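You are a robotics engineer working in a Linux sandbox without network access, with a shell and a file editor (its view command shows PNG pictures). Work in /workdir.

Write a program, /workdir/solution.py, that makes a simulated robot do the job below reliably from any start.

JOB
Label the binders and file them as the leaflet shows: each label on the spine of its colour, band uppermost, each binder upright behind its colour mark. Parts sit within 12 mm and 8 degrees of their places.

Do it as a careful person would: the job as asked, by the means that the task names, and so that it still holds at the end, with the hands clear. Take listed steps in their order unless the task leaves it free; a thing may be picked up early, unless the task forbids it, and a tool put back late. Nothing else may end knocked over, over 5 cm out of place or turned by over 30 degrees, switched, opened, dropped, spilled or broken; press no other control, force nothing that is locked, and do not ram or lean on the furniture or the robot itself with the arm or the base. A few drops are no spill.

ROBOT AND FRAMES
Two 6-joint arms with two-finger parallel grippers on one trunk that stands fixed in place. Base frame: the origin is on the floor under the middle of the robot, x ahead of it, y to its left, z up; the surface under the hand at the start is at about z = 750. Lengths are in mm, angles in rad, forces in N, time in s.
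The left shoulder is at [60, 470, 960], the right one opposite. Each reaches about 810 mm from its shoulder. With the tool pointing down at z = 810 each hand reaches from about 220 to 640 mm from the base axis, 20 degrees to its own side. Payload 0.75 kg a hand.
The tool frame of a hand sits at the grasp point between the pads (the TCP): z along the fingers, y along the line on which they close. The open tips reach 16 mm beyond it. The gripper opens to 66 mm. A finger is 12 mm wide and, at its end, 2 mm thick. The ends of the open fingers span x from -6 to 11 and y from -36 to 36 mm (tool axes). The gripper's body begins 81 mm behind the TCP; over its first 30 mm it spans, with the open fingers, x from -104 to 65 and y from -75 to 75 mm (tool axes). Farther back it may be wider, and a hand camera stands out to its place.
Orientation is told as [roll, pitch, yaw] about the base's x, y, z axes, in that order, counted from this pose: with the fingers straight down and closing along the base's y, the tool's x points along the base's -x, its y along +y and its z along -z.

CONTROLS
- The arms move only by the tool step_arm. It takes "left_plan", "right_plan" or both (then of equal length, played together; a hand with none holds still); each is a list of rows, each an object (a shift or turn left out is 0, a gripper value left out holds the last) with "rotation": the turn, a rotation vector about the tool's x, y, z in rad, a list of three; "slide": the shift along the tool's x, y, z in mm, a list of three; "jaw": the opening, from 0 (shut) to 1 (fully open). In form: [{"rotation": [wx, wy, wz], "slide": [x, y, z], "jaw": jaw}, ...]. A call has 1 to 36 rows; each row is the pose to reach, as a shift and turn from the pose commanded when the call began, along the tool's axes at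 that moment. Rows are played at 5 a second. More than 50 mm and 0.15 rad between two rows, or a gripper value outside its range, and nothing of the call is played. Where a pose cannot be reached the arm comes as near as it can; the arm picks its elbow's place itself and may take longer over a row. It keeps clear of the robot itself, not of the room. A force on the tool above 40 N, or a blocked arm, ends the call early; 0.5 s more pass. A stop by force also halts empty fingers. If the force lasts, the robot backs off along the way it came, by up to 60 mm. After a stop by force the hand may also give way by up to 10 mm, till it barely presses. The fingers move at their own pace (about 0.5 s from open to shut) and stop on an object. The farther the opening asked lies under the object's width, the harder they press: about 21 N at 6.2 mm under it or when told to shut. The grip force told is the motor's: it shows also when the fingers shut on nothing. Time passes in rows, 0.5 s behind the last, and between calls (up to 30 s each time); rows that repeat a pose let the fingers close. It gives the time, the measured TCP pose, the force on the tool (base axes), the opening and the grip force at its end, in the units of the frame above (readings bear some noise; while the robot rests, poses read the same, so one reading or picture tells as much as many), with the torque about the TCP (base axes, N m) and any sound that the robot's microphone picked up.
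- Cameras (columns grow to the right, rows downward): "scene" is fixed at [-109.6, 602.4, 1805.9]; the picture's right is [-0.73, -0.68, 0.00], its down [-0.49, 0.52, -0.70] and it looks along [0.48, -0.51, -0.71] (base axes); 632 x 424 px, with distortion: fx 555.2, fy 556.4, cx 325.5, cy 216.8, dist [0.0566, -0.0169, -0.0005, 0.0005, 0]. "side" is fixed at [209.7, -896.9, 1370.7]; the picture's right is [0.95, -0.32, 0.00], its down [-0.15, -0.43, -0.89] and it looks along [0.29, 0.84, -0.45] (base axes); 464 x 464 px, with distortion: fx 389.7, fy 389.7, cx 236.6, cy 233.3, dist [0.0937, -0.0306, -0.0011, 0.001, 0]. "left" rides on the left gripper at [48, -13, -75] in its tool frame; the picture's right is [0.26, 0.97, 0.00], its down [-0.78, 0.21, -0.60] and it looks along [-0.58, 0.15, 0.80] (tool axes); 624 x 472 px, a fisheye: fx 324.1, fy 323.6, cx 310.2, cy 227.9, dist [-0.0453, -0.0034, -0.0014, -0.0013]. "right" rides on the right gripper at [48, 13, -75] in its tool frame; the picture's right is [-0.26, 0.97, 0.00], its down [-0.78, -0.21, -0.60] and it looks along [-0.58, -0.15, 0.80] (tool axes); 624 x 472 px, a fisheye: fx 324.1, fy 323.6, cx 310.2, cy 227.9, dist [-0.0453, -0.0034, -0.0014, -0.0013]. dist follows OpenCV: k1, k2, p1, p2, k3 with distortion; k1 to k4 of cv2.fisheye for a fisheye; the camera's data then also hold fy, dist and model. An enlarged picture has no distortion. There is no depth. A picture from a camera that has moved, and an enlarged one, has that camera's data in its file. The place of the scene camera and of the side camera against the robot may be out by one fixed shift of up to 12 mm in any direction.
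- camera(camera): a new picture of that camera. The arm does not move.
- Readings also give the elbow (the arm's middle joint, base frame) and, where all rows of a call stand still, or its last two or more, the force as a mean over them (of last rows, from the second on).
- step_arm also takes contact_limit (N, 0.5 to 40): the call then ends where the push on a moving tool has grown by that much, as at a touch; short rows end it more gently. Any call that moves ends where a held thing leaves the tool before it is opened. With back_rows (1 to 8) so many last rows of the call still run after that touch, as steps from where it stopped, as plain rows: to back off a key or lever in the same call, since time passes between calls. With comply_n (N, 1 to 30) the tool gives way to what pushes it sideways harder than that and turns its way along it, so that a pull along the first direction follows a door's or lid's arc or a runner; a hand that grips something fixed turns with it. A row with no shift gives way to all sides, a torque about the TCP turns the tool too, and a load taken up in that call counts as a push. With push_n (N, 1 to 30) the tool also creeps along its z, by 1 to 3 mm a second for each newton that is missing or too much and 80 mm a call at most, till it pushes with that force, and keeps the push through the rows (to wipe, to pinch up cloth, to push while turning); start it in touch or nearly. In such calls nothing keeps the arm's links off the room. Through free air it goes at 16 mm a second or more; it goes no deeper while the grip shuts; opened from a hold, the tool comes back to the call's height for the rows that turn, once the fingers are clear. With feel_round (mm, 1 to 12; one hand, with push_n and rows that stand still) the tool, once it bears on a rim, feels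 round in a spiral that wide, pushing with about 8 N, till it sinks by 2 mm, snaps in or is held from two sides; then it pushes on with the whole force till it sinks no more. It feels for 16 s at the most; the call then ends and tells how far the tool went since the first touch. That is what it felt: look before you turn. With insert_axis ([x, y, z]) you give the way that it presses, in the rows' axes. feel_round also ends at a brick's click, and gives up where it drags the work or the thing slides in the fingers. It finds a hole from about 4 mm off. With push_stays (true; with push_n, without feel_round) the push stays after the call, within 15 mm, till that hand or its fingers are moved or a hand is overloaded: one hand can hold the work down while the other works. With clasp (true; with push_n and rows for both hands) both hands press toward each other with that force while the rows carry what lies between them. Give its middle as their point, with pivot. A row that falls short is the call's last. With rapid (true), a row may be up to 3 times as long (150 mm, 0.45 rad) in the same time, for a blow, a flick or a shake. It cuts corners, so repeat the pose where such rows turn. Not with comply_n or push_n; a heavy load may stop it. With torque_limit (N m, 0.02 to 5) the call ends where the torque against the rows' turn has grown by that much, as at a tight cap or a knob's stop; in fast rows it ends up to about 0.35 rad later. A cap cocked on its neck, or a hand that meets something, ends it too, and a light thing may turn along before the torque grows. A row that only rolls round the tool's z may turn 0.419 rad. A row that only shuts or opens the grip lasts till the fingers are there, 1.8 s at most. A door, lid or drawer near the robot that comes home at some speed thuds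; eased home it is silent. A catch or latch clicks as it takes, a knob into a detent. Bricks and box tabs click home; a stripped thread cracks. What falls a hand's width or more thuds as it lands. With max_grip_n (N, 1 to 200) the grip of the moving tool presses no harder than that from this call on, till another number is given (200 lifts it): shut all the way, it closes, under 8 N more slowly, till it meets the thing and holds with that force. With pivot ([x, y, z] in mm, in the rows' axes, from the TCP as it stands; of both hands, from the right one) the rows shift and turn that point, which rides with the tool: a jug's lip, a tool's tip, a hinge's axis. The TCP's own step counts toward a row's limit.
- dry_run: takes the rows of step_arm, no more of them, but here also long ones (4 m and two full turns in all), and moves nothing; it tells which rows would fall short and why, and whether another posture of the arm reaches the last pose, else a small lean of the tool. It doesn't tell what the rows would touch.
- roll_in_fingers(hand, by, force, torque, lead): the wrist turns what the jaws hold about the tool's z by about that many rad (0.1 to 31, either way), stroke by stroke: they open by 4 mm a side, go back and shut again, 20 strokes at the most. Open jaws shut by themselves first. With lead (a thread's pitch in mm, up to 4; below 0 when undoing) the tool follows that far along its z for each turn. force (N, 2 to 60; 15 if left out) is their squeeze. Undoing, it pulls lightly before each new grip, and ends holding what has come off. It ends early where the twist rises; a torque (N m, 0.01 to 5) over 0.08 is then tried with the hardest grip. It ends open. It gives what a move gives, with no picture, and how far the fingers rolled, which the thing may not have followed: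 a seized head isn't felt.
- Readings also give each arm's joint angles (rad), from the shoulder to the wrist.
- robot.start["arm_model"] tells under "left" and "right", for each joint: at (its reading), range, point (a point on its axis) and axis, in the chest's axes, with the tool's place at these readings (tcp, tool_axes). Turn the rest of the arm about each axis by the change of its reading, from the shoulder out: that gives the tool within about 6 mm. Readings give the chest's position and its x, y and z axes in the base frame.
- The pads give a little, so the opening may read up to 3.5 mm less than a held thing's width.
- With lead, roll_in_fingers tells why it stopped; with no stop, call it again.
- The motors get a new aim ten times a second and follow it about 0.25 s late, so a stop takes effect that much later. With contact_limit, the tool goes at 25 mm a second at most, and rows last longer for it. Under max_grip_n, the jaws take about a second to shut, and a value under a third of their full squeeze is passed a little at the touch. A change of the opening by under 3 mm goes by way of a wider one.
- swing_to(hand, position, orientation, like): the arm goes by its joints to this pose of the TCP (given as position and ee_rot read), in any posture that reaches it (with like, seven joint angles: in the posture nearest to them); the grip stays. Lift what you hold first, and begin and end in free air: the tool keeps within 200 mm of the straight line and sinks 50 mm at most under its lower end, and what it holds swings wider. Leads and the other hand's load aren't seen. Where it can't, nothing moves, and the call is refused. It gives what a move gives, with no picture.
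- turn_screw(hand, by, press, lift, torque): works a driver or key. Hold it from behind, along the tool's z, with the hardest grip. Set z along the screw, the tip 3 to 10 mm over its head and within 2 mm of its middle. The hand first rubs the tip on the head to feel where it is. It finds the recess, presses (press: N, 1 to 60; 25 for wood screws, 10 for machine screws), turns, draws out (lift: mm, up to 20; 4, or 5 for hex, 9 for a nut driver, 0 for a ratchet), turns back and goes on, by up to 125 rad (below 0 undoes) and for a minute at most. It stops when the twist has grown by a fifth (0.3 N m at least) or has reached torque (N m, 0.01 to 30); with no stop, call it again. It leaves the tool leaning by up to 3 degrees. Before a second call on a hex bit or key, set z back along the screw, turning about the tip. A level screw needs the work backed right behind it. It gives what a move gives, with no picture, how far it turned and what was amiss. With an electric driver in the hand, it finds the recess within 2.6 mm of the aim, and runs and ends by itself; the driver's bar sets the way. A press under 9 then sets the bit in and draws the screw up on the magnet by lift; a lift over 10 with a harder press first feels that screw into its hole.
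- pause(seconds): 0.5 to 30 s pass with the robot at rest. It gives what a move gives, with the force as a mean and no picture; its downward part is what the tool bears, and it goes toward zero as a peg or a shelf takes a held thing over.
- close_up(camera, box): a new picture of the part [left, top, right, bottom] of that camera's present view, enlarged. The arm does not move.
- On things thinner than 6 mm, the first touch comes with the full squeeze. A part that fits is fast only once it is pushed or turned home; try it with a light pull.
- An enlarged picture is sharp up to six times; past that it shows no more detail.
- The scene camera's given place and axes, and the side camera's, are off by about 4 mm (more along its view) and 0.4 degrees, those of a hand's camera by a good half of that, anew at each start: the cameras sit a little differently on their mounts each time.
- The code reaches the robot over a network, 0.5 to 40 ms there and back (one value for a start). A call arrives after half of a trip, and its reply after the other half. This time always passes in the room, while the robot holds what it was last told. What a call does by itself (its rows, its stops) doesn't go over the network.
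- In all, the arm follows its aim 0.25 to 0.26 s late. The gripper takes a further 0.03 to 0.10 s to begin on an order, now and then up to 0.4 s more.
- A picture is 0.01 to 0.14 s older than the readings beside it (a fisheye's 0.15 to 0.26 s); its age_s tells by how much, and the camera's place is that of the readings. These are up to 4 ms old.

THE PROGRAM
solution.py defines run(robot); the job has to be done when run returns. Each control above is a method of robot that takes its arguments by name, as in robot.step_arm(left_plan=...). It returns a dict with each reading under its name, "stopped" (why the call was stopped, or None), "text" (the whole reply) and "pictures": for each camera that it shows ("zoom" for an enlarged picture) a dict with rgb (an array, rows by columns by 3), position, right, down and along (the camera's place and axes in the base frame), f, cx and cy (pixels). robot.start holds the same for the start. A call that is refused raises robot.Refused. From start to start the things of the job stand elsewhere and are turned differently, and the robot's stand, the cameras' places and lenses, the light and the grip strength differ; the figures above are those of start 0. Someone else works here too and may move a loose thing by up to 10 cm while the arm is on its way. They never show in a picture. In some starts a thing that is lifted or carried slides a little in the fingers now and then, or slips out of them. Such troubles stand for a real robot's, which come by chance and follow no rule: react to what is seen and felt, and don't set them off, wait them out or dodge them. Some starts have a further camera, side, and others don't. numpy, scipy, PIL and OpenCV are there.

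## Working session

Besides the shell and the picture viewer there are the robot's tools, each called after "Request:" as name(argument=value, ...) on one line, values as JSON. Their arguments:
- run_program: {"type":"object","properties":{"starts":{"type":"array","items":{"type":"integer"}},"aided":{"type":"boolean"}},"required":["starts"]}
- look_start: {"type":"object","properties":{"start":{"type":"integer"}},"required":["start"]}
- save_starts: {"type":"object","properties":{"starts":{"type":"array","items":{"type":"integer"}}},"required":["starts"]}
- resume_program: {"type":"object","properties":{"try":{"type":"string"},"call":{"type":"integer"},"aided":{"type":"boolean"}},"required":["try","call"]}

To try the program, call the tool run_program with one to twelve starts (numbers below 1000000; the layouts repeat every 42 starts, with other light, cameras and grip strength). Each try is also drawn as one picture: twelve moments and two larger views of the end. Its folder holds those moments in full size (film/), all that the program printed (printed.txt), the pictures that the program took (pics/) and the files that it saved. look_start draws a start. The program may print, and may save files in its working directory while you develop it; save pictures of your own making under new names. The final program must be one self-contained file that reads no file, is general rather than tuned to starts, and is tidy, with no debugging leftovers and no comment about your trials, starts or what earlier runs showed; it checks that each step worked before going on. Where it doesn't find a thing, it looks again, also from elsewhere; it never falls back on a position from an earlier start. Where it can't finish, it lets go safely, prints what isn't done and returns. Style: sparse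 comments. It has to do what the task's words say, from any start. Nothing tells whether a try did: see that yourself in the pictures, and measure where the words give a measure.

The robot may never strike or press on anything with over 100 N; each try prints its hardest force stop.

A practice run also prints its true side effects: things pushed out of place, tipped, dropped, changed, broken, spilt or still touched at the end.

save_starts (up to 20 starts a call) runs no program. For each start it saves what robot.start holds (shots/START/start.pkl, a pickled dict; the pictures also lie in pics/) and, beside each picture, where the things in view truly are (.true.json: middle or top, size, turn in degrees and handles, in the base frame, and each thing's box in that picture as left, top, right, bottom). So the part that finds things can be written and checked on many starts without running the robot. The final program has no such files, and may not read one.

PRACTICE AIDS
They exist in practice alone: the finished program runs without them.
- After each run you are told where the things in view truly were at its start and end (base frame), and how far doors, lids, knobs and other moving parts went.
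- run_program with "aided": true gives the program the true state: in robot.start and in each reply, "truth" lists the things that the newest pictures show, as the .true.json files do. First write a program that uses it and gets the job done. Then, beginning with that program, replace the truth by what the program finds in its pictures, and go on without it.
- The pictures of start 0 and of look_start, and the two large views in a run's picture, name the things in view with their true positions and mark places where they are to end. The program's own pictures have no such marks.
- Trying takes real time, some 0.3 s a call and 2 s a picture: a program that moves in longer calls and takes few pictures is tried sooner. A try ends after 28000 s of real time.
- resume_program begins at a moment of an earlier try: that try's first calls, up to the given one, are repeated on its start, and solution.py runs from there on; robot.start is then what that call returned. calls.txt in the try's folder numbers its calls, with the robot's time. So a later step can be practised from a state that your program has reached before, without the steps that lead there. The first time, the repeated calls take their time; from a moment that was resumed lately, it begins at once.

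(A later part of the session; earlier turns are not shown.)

Request:
run_program(starts=[400,404,408,412,416,420,424,428,432,436])

```text
start 400: the program ran to its end; ended at 969 s after 742 calls; force stops 0; side effects: none; picture: runs/076_start400/film.png
truly, at the start (base frame, mm): binder holder middle [560.0, -332.0, 845.0], turned -114.0 degrees; red binder middle [439.0, 362.0, 842.0], turned -81.0 degrees; red spine label middle [521.0, 107.0, 810.0], turned -126.0 degrees; blue binder middle [418.0, 493.0, 842.0], turned -81.0 degrees; blue spine label middle [458.0, 19.0, 810.0], turned -126.0 degrees; yellow binder middle [453.0, 276.0, 842.0], turned -81.0 degrees; yellow spine label middle [542.0, 136.0, 810.0], turned -126.0 degrees; green binder middle [425.0, 449.0, 842.0], turned -81.0 degrees; green spine label middle [437.0, -10.0, 810.0], turned -126.0 degrees; purple binder middle [446.0, 319.0, 842.0], turned -81.0 degrees; purple spine label middle [500.0, 77.0, 810.0], turned -126.0 degrees; orange binder middle [432.0, 406.0, 842.0], turned -81.0 degrees; orange spine label middle [479.0, 48.0, 810.0], turned -126.0 degrees; label block middle [510.0, 48.0, 780.0], turned -126.0 degrees; slotted sorter middle [435.0, 384.0, 775.0], turned -81.0 degrees; leaflet middle [698.0, 89.0, 889.0], turned -85.0 degrees
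truly, at the end (base frame, mm): binder holder middle [560.0, -332.0, 845.0], turned -114.0 degrees; red binder middle [601.0, -249.0, 867.0], turned -114.0 degrees; red spine label middle [524.0, -216.0, 904.0], turned -114.0 degrees; blue binder middle [585.0, -285.0, 867.0], turned -114.0 degrees; blue spine label middle [508.0, -250.0, 903.0], turned -114.0 degrees; yellow binder middle [567.0, -314.0, 867.0], turned -114.0 degrees; yellow spine label middle [490.0, -280.0, 903.0], turned -114.0 degrees; green binder middle [555.0, -349.0, 867.0], turned -114.0 degrees; green spine label middle [477.0, -316.0, 903.0], turned -114.0 degrees; purple binder middle [541.0, -384.0, 867.0], turned -114.0 degrees; purple spine label middle [464.0, -350.0, 903.0], turned -114.0 degrees; orange binder middle [526.0, -418.0, 867.0], turned -114.0 degrees; orange spine label middle [448.0, -384.0, 905.0], turned -114.0 degrees; slotted sorter middle [435.0, 384.0, 775.0], turned -81.0 degrees
truly, parts that move: clip box lid turns from 0 (shut) to 150 (open) degrees: -0 at the start, -0 to -0 on the way, -0 at the end
All six binders are labelled and filed.

start 404: the program ran to its end; ended at 1016 s after 776 calls; force stops 0; side effects: none; picture: runs/076_start404/film.png
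truly, at the start (base frame, mm): binder holder middle [576.0, -353.0, 845.0], turned -154.0 degrees; red binder middle [505.0, 311.0, 842.0], turned -112.0 degrees; red spine label middle [444.0, -23.0, 810.0], turned -57.0 degrees; blue binder middle [555.0, 433.0, 842.0], turned -112.0 degrees; blue spine label middle [502.0, -114.0, 810.0], turned -57.0 degrees; yellow binder middle [471.0, 229.0, 842.0], turned -112.0 degrees; yellow spine label middle [424.0, 7.0, 810.0], turned -57.0 degrees; green binder middle [538.0, 392.0, 842.0], turned -112.0 degrees; green spine label middle [522.0, -144.0, 810.0], turned -57.0 degrees; purple binder middle [488.0, 270.0, 842.0], turned -112.0 degrees; purple spine label middle [463.0, -53.0, 810.0], turned -57.0 degrees; orange binder middle [522.0, 351.0, 842.0], turned -112.0 degrees; orange spine label middle [483.0, -84.0, 810.0], turned -57.0 degrees; label block middle [494.0, -55.0, 780.0], turned -57.0 degrees; slotted sorter middle [513.0, 331.0, 775.0], turned -112.0 degrees
truly, at the end (base frame, mm): binder holder middle [538.0, -314.0, 845.0], turned -153.0 degrees; red binder middle [620.0, -271.0, 867.0], turned -153.0 degrees; red spine label middle [582.0, -196.0, 905.0], turned -153.0 degrees; blue binder middle [589.0, -293.0, 867.0], turned -153.0 degrees; blue spine label middle [551.0, -218.0, 904.0], turned -153.0 degrees; yellow binder middle [557.0, -310.0, 867.0], turned -153.0 degrees; yellow spine label middle [518.0, -235.0, 903.0], turned -153.0 degrees; green binder middle [525.0, -326.0, 867.0], turned -153.0 degrees; green spine label middle [487.0, -251.0, 905.0], turned -153.0 degrees; purple binder middle [490.0, -339.0, 867.0], turned -154.0 degrees; purple spine label middle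 [453.0, -264.0, 904.0], turned -154.0 degrees; orange binder middle [456.0, -361.0, 867.0], turned -153.0 degrees; orange spine label middle [419.0, -286.0, 905.0], turned -153.0 degrees
Setback: the holder is not where it was
All six binders are labelled and filed.

start 408: the program ran to its end; ended at 1063 s after 779 calls; force stops 0; side effects: none; picture: runs/076_start408/film.png
truly, at the start (base frame, mm): binder holder middle [511.0, -449.0, 845.0], turned 35.0 degrees; red binder middle [475.0, 221.0, 842.0], turned -78.0 degrees; red spine label middle [533.0, -20.0, 810.0], turned -122.0 degrees; blue binder middle [448.0, 350.0, 842.0], turned -78.0 degrees; blue spine label middle [476.0, -112.0, 810.0], turned -122.0 degrees; yellow binder middle [493.0, 135.0, 842.0], turned -78.0 degrees; yellow spine label middle [552.0, 11.0, 810.0], turned -122.0 degrees; green binder middle [457.0, 307.0, 842.0], turned -78.0 degrees; green spine label middle [457.0, -142.0, 810.0], turned -122.0 degrees; purple binder middle [484.0, 178.0, 842.0], turned -78.0 degrees; purple spine label middle [514.0, -50.0, 810.0], turned -122.0 degrees; orange binder middle [466.0, 264.0, 842.0], turned -78.0 degrees; orange spine label middle [495.0, -81.0, 810.0], turned -122.0 degrees; slotted sorter middle [470.0, 243.0, 775.0], turned -78.0 degrees; label block middle [526.0, -79.0, 780.0], turned -122.0 degrees; leaflet middle [691.0, -39.0, 889.0], turned -89.0 degrees
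truly, at the end (base frame, mm): binder holder middle [511.0, -449.0, 845.0], turned 35.0 degrees; red binder middle [439.0, -502.0, 867.0], turned 36.0 degrees; red spine label middle [489.0, -569.0, 907.0], turned 36.0 degrees; blue binder middle [467.0, -479.0, 867.0], turned 35.0 degrees; blue spine label middle [516.0, -548.0, 907.0], turned 35.0 degrees; yellow binder middle [497.0, -455.0, 867.0], turned 35.0 degrees; yellow spine label middle [546.0, -523.0, 905.0], turned 35.0 degrees; green binder middle [527.0, -436.0, 867.0], turned 35.0 degrees; green spine label middle [576.0, -504.0, 906.0], turned 35.0 degrees; purple binder middle [558.0, -421.0, 867.0], turned 38.0 degrees; purple spine label middle [611.0, -486.0, 901.0], turned 38.0 degrees; orange binder middle [590.0, -399.0, 867.0], turned 35.0 degrees; orange spine label middle [639.0, -468.0, 905.0], turned 35.0 degrees
truly, parts that move: clip box lid turns from 0 (shut) to 150 (open) degrees: -0 at the start, -0 to -0 on the way, -0 at the end
Setback: the blue binder slipped out of the fingers
All six binders are labelled and filed.

start 412: the program ran to its end; ended at 979 s after 759 calls; force stops 0; side effects: none; picture: runs/076_start412/film.png
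truly, at the start (base frame, mm): binder holder middle [565.0, -316.0, 845.0], turned -124.0 degrees; red binder middle [523.0, 371.0, 842.0], turned -82.0 degrees; red spine label middle [538.0, 141.0, 810.0], turned -127.0 degrees; blue binder middle [504.0, 502.0, 842.0], turned -82.0 degrees; blue spine label middle [473.0, 55.0, 810.0], turned -127.0 degrees; yellow binder middle [535.0, 284.0, 842.0], turned -82.0 degrees; yellow spine label middle [560.0, 170.0, 810.0], turned -127.0 degrees; green binder middle [510.0, 458.0, 842.0], turned -82.0 degrees; green spine label middle [452.0, 26.0, 810.0], turned -127.0 degrees; purple binder middle [529.0, 327.0, 842.0], turned -82.0 degrees; purple spine label middle [517.0, 112.0, 810.0], turned -127.0 degrees; orange binder middle [517.0, 415.0, 842.0], turned -82.0 degrees; orange spine label middle [495.0, 83.0, 810.0], turned -127.0 degrees; label block middle [526.0, 83.0, 780.0], turned -127.0 degrees; leaflet middle [698.0, 43.0, 889.0], turned -90.0 degrees; slotted sorter middle [520.0, 393.0, 775.0], turned -82.0 degrees
truly, at the end (base frame, mm): binder holder middle [566.0, -318.0, 845.0], turned -123.0 degrees; red binder middle [617.0, -240.0, 867.0], turned -125.0 degrees; red spine label middle [547.0, -193.0, 905.0], turned -125.0 degrees; blue binder middle [599.0, -271.0, 867.0], turned -124.0 degrees; blue spine label middle [528.0, -224.0, 906.0], turned -124.0 degrees; yellow binder middle [580.0, -305.0, 867.0], turned -124.0 degrees; yellow spine label middle [509.0, -259.0, 905.0], turned -124.0 degrees; green binder middle [555.0, -335.0, 867.0], turned -124.0 degrees; green spine label middle [485.0, -288.0, 905.0], turned -124.0 degrees; purple binder middle [540.0, -366.0,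 867.0], turned -124.0 degrees; purple spine label middle [470.0, -318.0, 904.0], turned -124.0 degrees; orange binder middle [520.0, -396.0, 867.0], turned -124.0 degrees; orange spine label middle [449.0, -350.0, 905.0], turned -124.0 degrees
truly, parts that move: clip box lid turns from 0 (shut) to 150 (open) degrees: -0 at the start, -0 to -0 on the way, -0 at the end
Setback: something is in the way of the right hand
Setback: something is in the way of the right hand
All six binders are labelled and filed.

start 416: the program ran to its end; ended at 1037 s after 776 calls; force stops 0; side effects: none; picture: runs/076_start416/film.png
truly, at the start (base frame, mm): binder holder middle [512.0, -327.0, 845.0], turned 96.0 degrees; red binder middle [493.0, 243.0, 842.0], turned -77.0 degrees; red spine label middle [423.0, 14.0, 810.0], turned -120.0 degrees; blue binder middle [462.0, 372.0, 842.0], turned -77.0 degrees; blue spine label middle [369.0, -80.0, 810.0], turned -120.0 degrees; yellow binder middle [513.0, 158.0, 842.0], turned -77.0 degrees; yellow spine label middle [441.0, 45.0, 810.0], turned -120.0 degrees; green binder middle [472.0, 329.0, 842.0], turned -77.0 degrees; green spine label middle [350.0, -111.0, 810.0], turned -120.0 degrees; purple binder middle [503.0, 201.0, 842.0], turned -77.0 degrees; purple spine label middle [405.0, -18.0, 810.0], turned -120.0 degrees; orange binder middle [482.0, 286.0, 842.0], turned -77.0 degrees; orange spine label middle [387.0, -49.0, 810.0], turned -120.0 degrees; label block middle [418.0, -46.0, 780.0], turned -120.0 degrees; leaflet middle [700.0, -98.0, 889.0], turned -93.0 degrees; slotted sorter middle [487.0, 265.0, 775.0], turned -77.0 degrees
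truly, at the end (base frame, mm): binder holder middle [512.0, -328.0, 845.0], turned 96.0 degrees; red binder middle [524.0, -420.0, 867.0], turned 96.0 degrees; red spine label middle [608.0, -409.0, 905.0], turned 96.0 degrees; blue binder middle [520.0, -384.0, 867.0], turned 97.0 degrees; blue spine label middle [603.0, -374.0, 904.0], turned 97.0 degrees; yellow binder middle [517.0, -348.0, 867.0], turned 96.0 degrees; yellow spine label middle [601.0, -338.0, 905.0], turned 96.0 degrees; green binder middle [513.0, -304.0, 867.0], turned 97.0 degrees; green spine label middle [597.0, -294.0, 904.0], turned 97.0 degrees; purple binder middle [510.0, -270.0, 867.0], turned 98.0 degrees; purple spine label middle [593.0, -257.0, 904.0], turned 98.0 degrees; orange binder middle [504.0, -233.0, 867.0], turned 97.0 degrees; orange spine label middle [588.0, -221.0, 904.0], turned 97.0 degrees; lower shell middle [460.0, 553.0, 760.0], turned -90.0 degrees
All six binders are labelled and filed.

start 420: the program ran to its end; ended at 935 s after 729 calls; force stops 0; side effects: none; picture: runs/076_start420/film.png
truly, at the start (base frame, mm): binder holder middle [564.0, -371.0, 845.0], turned 172.0 degrees; red binder middle [484.0, 220.0, 842.0], turned -89.0 degrees; red spine label middle [359.0, -21.0, 810.0], turned -61.0 degrees; blue binder middle [482.0, 352.0, 842.0], turned -89.0 degrees; blue spine label middle [412.0, -115.0, 810.0], turned -61.0 degrees; yellow binder middle [484.0, 132.0, 842.0], turned -89.0 degrees; yellow spine label middle [342.0, 11.0, 810.0], turned -61.0 degrees; green binder middle [483.0, 308.0, 842.0], turned -89.0 degrees; green spine label middle [429.0, -147.0, 810.0], turned -61.0 degrees; purple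 binder middle [484.0, 176.0, 842.0], turned -89.0 degrees; purple spine label middle [377.0, -52.0, 810.0], turned -61.0 degrees; orange binder middle [483.0, 264.0, 842.0], turned -89.0 degrees; orange spine label middle [394.0, -84.0, 810.0], turned -61.0 degrees; thumb cap middle [450.0, 740.0, 758.0], turned -90.0 degrees; lower shell middle [460.0, 554.0, 760.0], turned -90.0 degrees; label block middle [408.0, -56.0, 780.0], turned -61.0 degrees
truly, at the end (base frame, mm): binder holder middle [544.0, -368.0, 845.0], turned 172.0 degrees; red binder middle [640.0, -381.0, 867.0], turned 171.0 degrees; red spine label middle [653.0, -298.0, 905.0], turned 171.0 degrees; blue binder middle [602.0, -374.0, 867.0], turned 171.0 degrees; blue spine label middle [616.0, -291.0, 905.0], turned 171.0 degrees; yellow binder middle [566.0, -369.0, 867.0], turned 172.0 degrees; yellow spine label middle [578.0, -286.0, 905.0], turned 172.0 degrees; green binder middle [529.0, -368.0, 867.0], turned 172.0 degrees; green spine label middle [541.0, -284.0, 906.0], turned 172.0 degrees; purple binder middle [493.0, -361.0, 867.0], turned 172.0 degrees; purple spine label middle [505.0, -278.0, 905.0], turned 172.0 degrees; orange binder middle [453.0, -359.0, 867.0], turned 172.0 degrees; orange spine label middle [465.0, -275.0, 905.0], turned 172.0 degrees; lower shell middle [460.0, 554.0, 760.0], turned -90.0 degrees
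truly, parts that move: clip box lid turns from 0 (shut) to 150 (open) degrees: -0 at the start, -0 to -0 on the way, -0 at the end
All six binders are labelled and filed.

start 424: the program ran to its end; ended at 967 s after 764 calls; force stops 0; side effects: none; picture: runs/076_start424/film.png
truly, at the start (base frame, mm): binder holder middle [613.0, -339.0, 845.0], turned -179.0 degrees; red binder middle [466.0, 328.0, 842.0], turned -117.0 degrees; red spine label middle [396.0, 14.0, 810.0], turned -66.0 degrees; blue binder middle [525.0, 446.0, 842.0], turned -117.0 degrees; blue spine label middle [440.0, -85.0, 810.0], turned -66.0 degrees; yellow binder middle [426.0, 249.0, 842.0], turned -117.0 degrees; yellow spine label middle [382.0, 47.0, 810.0], turned -66.0 degrees; green binder middle [505.0, 407.0, 842.0], turned -117.0 degrees; green spine label middle [454.0, -118.0, 810.0], turned -66.0 degrees; purple binder middle [446.0, 289.0, 842.0], turned -117.0 degrees; purple spine label middle [411.0, -19.0, 810.0], turned -66.0 degrees; orange binder middle [485.0, 367.0, 842.0], turned -117.0 degrees; orange spine label middle [425.0, -52.0, 810.0], turned -66.0 degrees; label block middle [441.0, -25.0, 780.0], turned -66.0 degrees; slotted sorter middle [476.0, 348.0, 775.0], turned -117.0 degrees; leaflet middle [723.0, -21.0, 889.0], turned -97.0 degrees
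truly, at the end (base frame, mm): binder holder middle [595.0, -332.0, 845.0], turned -178.0 degrees; red binder middle [688.0, -330.0, 867.0], turned -177.0 degrees; red spine label middle [685.0, -246.0, 905.0], turned -177.0 degrees; blue binder middle [649.0, -327.0, 867.0], turned -178.0 degrees; blue spine label middle [647.0, -243.0, 905.0], turned -178.0 degrees; yellow binder middle [610.0, -335.0, 867.0], turned -177.0 degrees; yellow spine label middle [606.0, -251.0, 905.0], turned -177.0 degrees; green binder middle [579.0, -330.0, 867.0], turned -180.0 degrees; green spine label middle [578.0, -246.0, 904.0], turned -180.0 degrees; purple binder middle [541.0, -332.0, 867.0], turned -178.0 degrees; purple spine label middle [539.0, -247.0, 905.0], turned -178.0 degrees; orange binder middle [504.0, -337.0, 867.0], turned -179.0 degrees; orange spine label middle [503.0, -253.0, 906.0], turned -179.0 degrees; slotted sorter middle [476.0, 348.0, 775.0], turned -117.0 degrees
truly, parts that move: clip box lid turns from 0 (shut) to 150 (open) degrees: -0 at the start, -0 to -0 on the way, -0 at the end
All six binders are labelled and filed.

start 428: the program ran to its end; ended at 2611 s after 1629 calls; force stops 10, the hardest at 55 N; side effects: lb binder green on the floor; lb binder red is still touched; picture: runs/076_start428/film.png
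truly, at the start (base frame, mm): binder holder middle [637.0, -385.0, 845.0], turned -133.0 degrees; red binder middle [561.0, 257.0, 842.0], turned -91.0 degrees; red spine label middle [503.0, 63.0, 810.0], turned -114.0 degrees; blue binder middle [562.0, 389.0, 842.0], turned -91.0 degrees; blue spine label middle [458.0, -36.0, 810.0], turned -114.0 degrees; yellow binder middle [560.0, 169.0, 842.0], turned -91.0 degrees; yellow spine label middle [518.0, 96.0, 810.0], turned -114.0 degrees; green binder middle [562.0, 345.0, 842.0], turned -91.0 degrees; green spine label middle [443.0, -68.0, 810.0], turned -114.0 degrees; purple binder middle [560.0, 213.0, 842.0], turned -91.0 degrees; purple spine label middle [488.0, 30.0, 810.0], turned -114.0 degrees; orange binder middle [561.0, 301.0, 842.0], turned -91.0 degrees; orange spine label middle [473.0, -3.0, 810.0], turned -114.0 degrees; label block middle [504.0, 3.0, 780.0], turned -114.0 degrees; thumb cap middle [500.0, 790.0, 758.0], turned -90.0 degrees; lower shell middle [510.0, 603.0, 760.0], turned -90.0 degrees
truly, at the end (base frame, mm): binder holder middle [620.0, -393.0, 845.0], turned -132.0 degrees; red binder middle [185.0, -40.0, 833.0], turned -180.0 degrees; red spine label middle [434.0, 49.0, 750.0], turned -75.0 degrees; blue binder middle [659.0, -351.0, 867.0], turned -131.0 degrees; blue spine label middle [595.0, -296.0, 903.0], turned -131.0 degrees; yellow binder middle [311.0, 162.0, 761.0], turned -33.0 degrees; yellow spine label middle [518.0, 96.0, 810.0], turned -114.0 degrees; green binder middle [-390.0, 671.0, 11.0], turned -93.0 degrees; green spine label middle [443.0, -68.0, 810.0], turned -114.0 degrees; purple binder middle [267.0, -96.0, 834.0], turned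 -167.0 degrees; purple spine label middle [488.0, 30.0, 810.0], turned -121.0 degrees; orange binder middle [324.0, -57.0, 834.0], turned -151.0 degrees; orange spine label middle [457.0, 12.0, 750.0], turned -31.0 degrees; paper cup middle [725.0, -618.0, 803.0], turned 90.0 degrees
truly, parts that move: clip box lid turns from 0 (shut) to 150 (open) degrees: -0 at the start, -0 to -0 on the way, -0 at the end
: no hand can take the purple binder
Setback: no hand can take the purple binder
Setback: no hand can take the orange binder
Setback: no hand can take the orange binder
Setback: no hand can take the orange binder
Setback: no hand can take the orange binder
Setback: no hand can take the orange binder
Setback: no hand can take the orange binder
Setback: no hand can take the orange binder
Setback: no hand can take the orange binder
Setback: the red label is not where it was
Setback: the red label is not where it was
Setback: the red label is not where it was
Setback: the red binder is not where it was
Setback: the red binder lies where no hand can move it
Setback: the red binder lies where no hand can move it
Setback: the red binder lies where no hand can move it
Setback: the red binder lies where no hand can move it
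Setback: the yellow binder is not where it was
Setback: the yellow binder is not where it was
Setback: the left arm was stopped
Setback: the left arm was stopped
Setback: the left arm was stopped
Setback: the left arm was stopped
Setback: the left arm was stopped
Setback: the left arm was stopped
Setback: the green binder is not where it was
Setback: the green binder is not to be seen
Setback: the green binder is not to be seen
Setback: the green binder is not to be seen
Setback: the green binder is not to be seen
Setback: the green binder is not to be seen
Setback: the green binder is not to be seen
Setback: the left arm does not reach there
Setback: the left arm does not reach there
Setback: the block is not where it was
Setback: the block is not where it was
Setback: the block is not where it was
Setback: the block is not where it was
Setback: the block is not where it was
Setback: the block is not where it was
Setback: the block is not where it was
Setback: the block is not where it was
Setback: the block is not where it was
Setback: the block is not where it was
Setback: the block is not where it was
Setback: the block is not where it was
Setback: the block is not where it was
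Setback: the block is not where it was
Setback: the block is not where it was
Setback: the block is not where it was
Not done: the red label is not on its binder; the red binder is not filed; the yellow label is not on its binder; the yellow binder is not filed; the green label is not on its binder; the green binder is not filed; the purple label is not on its binder; the purple binder is not filed; the orange label is not on its binder; the orange binder is not filed

start 432: the program ran to its end; ended at 1138 s after 817 calls; force stops 0; side effects: none; picture: runs/076_start432/film.png
truly, at the start (base frame, mm): binder holder middle [562.0, -329.0, 845.0], turned 32.0 degrees; red binder middle [507.0, 346.0, 842.0], turned -82.0 degrees; red spine label middle [531.0, 74.0, 810.0], turned -111.0 degrees; blue binder middle [488.0, 477.0, 842.0], turned -82.0 degrees; blue spine label middle [493.0, -27.0, 810.0], turned -111.0 degrees; yellow binder middle [520.0, 259.0, 842.0], turned -82.0 degrees; yellow spine label middle [544.0, 108.0, 810.0], turned -111.0 degrees; green binder middle [495.0, 433.0, 842.0], turned -82.0 degrees; green spine label middle [480.0, -60.0, 810.0], turned -111.0 degrees; purple binder middle [514.0, 302.0, 842.0], turned -82.0 degrees; purple spine label middle [518.0, 41.0, 810.0], turned -111.0 degrees; orange binder middle [501.0, 390.0, 842.0], turned -82.0 degrees; orange spine label middle [505.0, 7.0, 810.0], turned -111.0 degrees; label block middle [536.0, 15.0, 780.0], turned -111.0 degrees; slotted sorter middle [504.0, 368.0, 775.0], turned -82.0 degrees; leaflet middle [698.0, 27.0, 889.0], turned -91.0 degrees
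truly, at the end (base frame, mm): binder holder middle [546.0, -345.0, 845.0], turned 32.0 degrees; red binder middle [470.0, -393.0, 867.0], turned 31.0 degrees; red spine label middle [515.0, -465.0, 907.0], turned 31.0 degrees; blue binder middle [500.0, -373.0, 867.0], turned 32.0 degrees; blue spine label middle [544.0, -445.0, 904.0], turned 32.0 degrees; yellow binder middle [531.0, -352.0, 867.0], turned 32.0 degrees; yellow spine label middle [575.0, -423.0, 901.0], turned 32.0 degrees; green binder middle [559.0, -332.0, 867.0], turned 33.0 degrees; green spine label middle [604.0, -403.0, 904.0], turned 33.0 degrees; purple binder middle [591.0, -315.0, 867.0], turned 32.0 degrees; purple spine label middle [635.0, -387.0, 906.0], turned 32.0 degrees; orange binder middle [627.0, -297.0, 867.0], turned 33.0 degrees; orange spine label middle [672.0, -368.0, 905.0], turned 33.0 degrees
truly, parts that move: clip box lid turns from 0 (shut) to 150 (open) degrees: -0 at the start, -0 to -0 on the way, -0 at the end
Setback: the orange binder slipped out of the fingers
All six binders are labelled and filed.

start 436: the program ran to its end; ended at 1069 s after 822 calls; force stops 0; side effects: none; picture: runs/076_start436/film.png
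truly, at the start (base frame, mm): binder holder middle [455.0, -419.0, 845.0], turned -165.0 degrees; red binder middle [432.0, 245.0, 842.0], turned -92.0 degrees; red spine label middle [565.0, 6.0, 810.0], turned -104.0 degrees; blue binder middle [437.0, 377.0, 842.0], turned -92.0 degrees; blue spine label middle [540.0, -99.0, 810.0], turned -104.0 degrees; yellow binder middle [429.0, 157.0, 842.0], turned -92.0 degrees; yellow spine label middle [574.0, 41.0, 810.0], turned -104.0 degrees; green binder middle [435.0, 333.0, 842.0], turned -92.0 degrees; green spine label middle [531.0, -134.0, 810.0], turned -104.0 degrees; purple binder middle [430.0, 201.0, 842.0], turned -92.0 degrees; purple spine label middle [557.0, -29.0, 810.0], turned -104.0 degrees; orange binder middle [434.0, 289.0, 842.0], turned -92.0 degrees; orange spine label middle [548.0, -64.0, 810.0], turned -104.0 degrees; slotted sorter middle [433.0, 267.0, 775.0], turned -92.0 degrees; label block middle [577.0, -53.0, 780.0], turned -104.0 degrees; leaflet middle [721.0, -98.0, 889.0], turned -92.0 degrees
truly, at the end (base frame, mm): binder holder middle [455.0, -419.0, 845.0], turned -165.0 degrees; red binder middle [547.0, -396.0, 867.0], turned -166.0 degrees; red spine label middle [527.0, -315.0, 907.0], turned -166.0 degrees; blue binder middle [509.0, -404.0, 867.0], turned -165.0 degrees; blue spine label middle [487.0, -323.0, 905.0], turned -165.0 degrees; yellow binder middle [473.0, -419.0, 867.0], turned -165.0 degrees; yellow spine label middle [450.0, -338.0, 905.0], turned -165.0 degrees; green binder middle [439.0, -429.0, 867.0], turned -164.0 degrees; green spine label middle [416.0, -347.0, 905.0], turned -164.0 degrees; purple binder middle [403.0, -437.0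, 867.0], turned -166.0 degrees; purple spine label middle [382.0, -355.0, 905.0], turned -166.0 degrees; orange binder middle [366.0, -449.0, 867.0], turned -165.0 degrees; orange spine label middle [343.0, -368.0, 904.0], turned -165.0 degrees; slotted sorter middle [433.0, 267.0, 775.0], turned -92.0 degrees; lower shell middle [460.0, 554.0, 760.0], turned -90.0 degrees
Setback: the red binder slipped out of the fingers
Setback: something is in the way of the right hand
Setback: something is in the way of the right hand
Setback: the orange binder slipped out of the fingers
All six binders are labelled and filed.
```

```bash
cd /workdir; cmp solution.py runs/076_start400/solution.py && echo same; head -14 runs/076_start428/printed.txt
```

```text
same
Setback: the red label slipped out of the fingers
Setback: the left arm was stopped
Setback: the red label is not where it was
Setback: the red label slipped out of the fingers
Setback: the red label is not where it was
Setback: the red label is not where it was
Setback: the red label is not where it was
Setback: the red label is not where it was
Setback: something is in the way of the right hand
Setback: something is in the way of the right hand
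Setback: something is in the way of the right hand
Setback: the holder is not where it was
Setback: the block is not where it was
Setback: the block is not where it was
```

View /workdir/runs/076_start428/film.png

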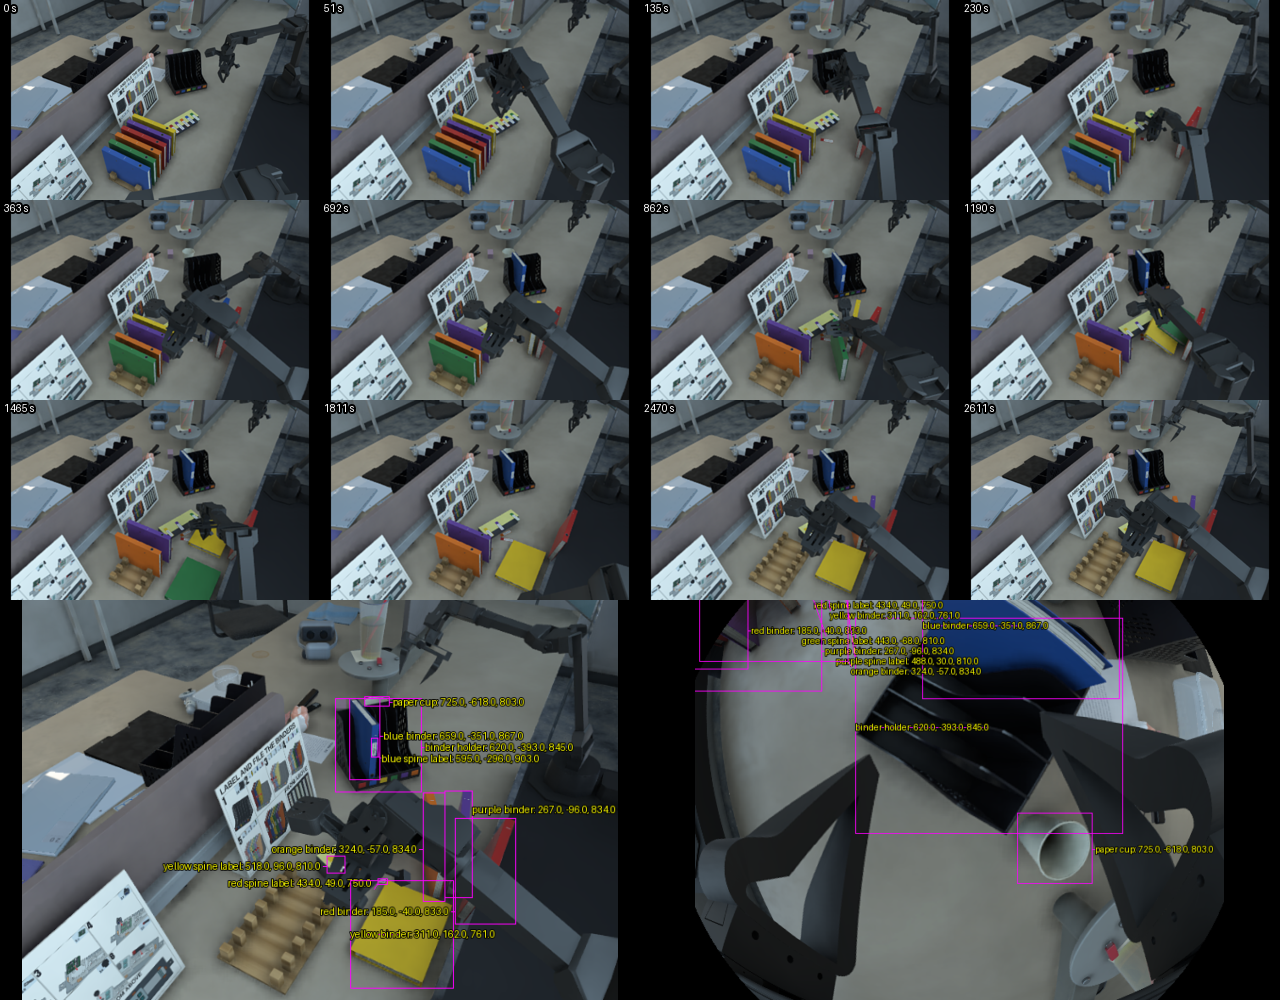

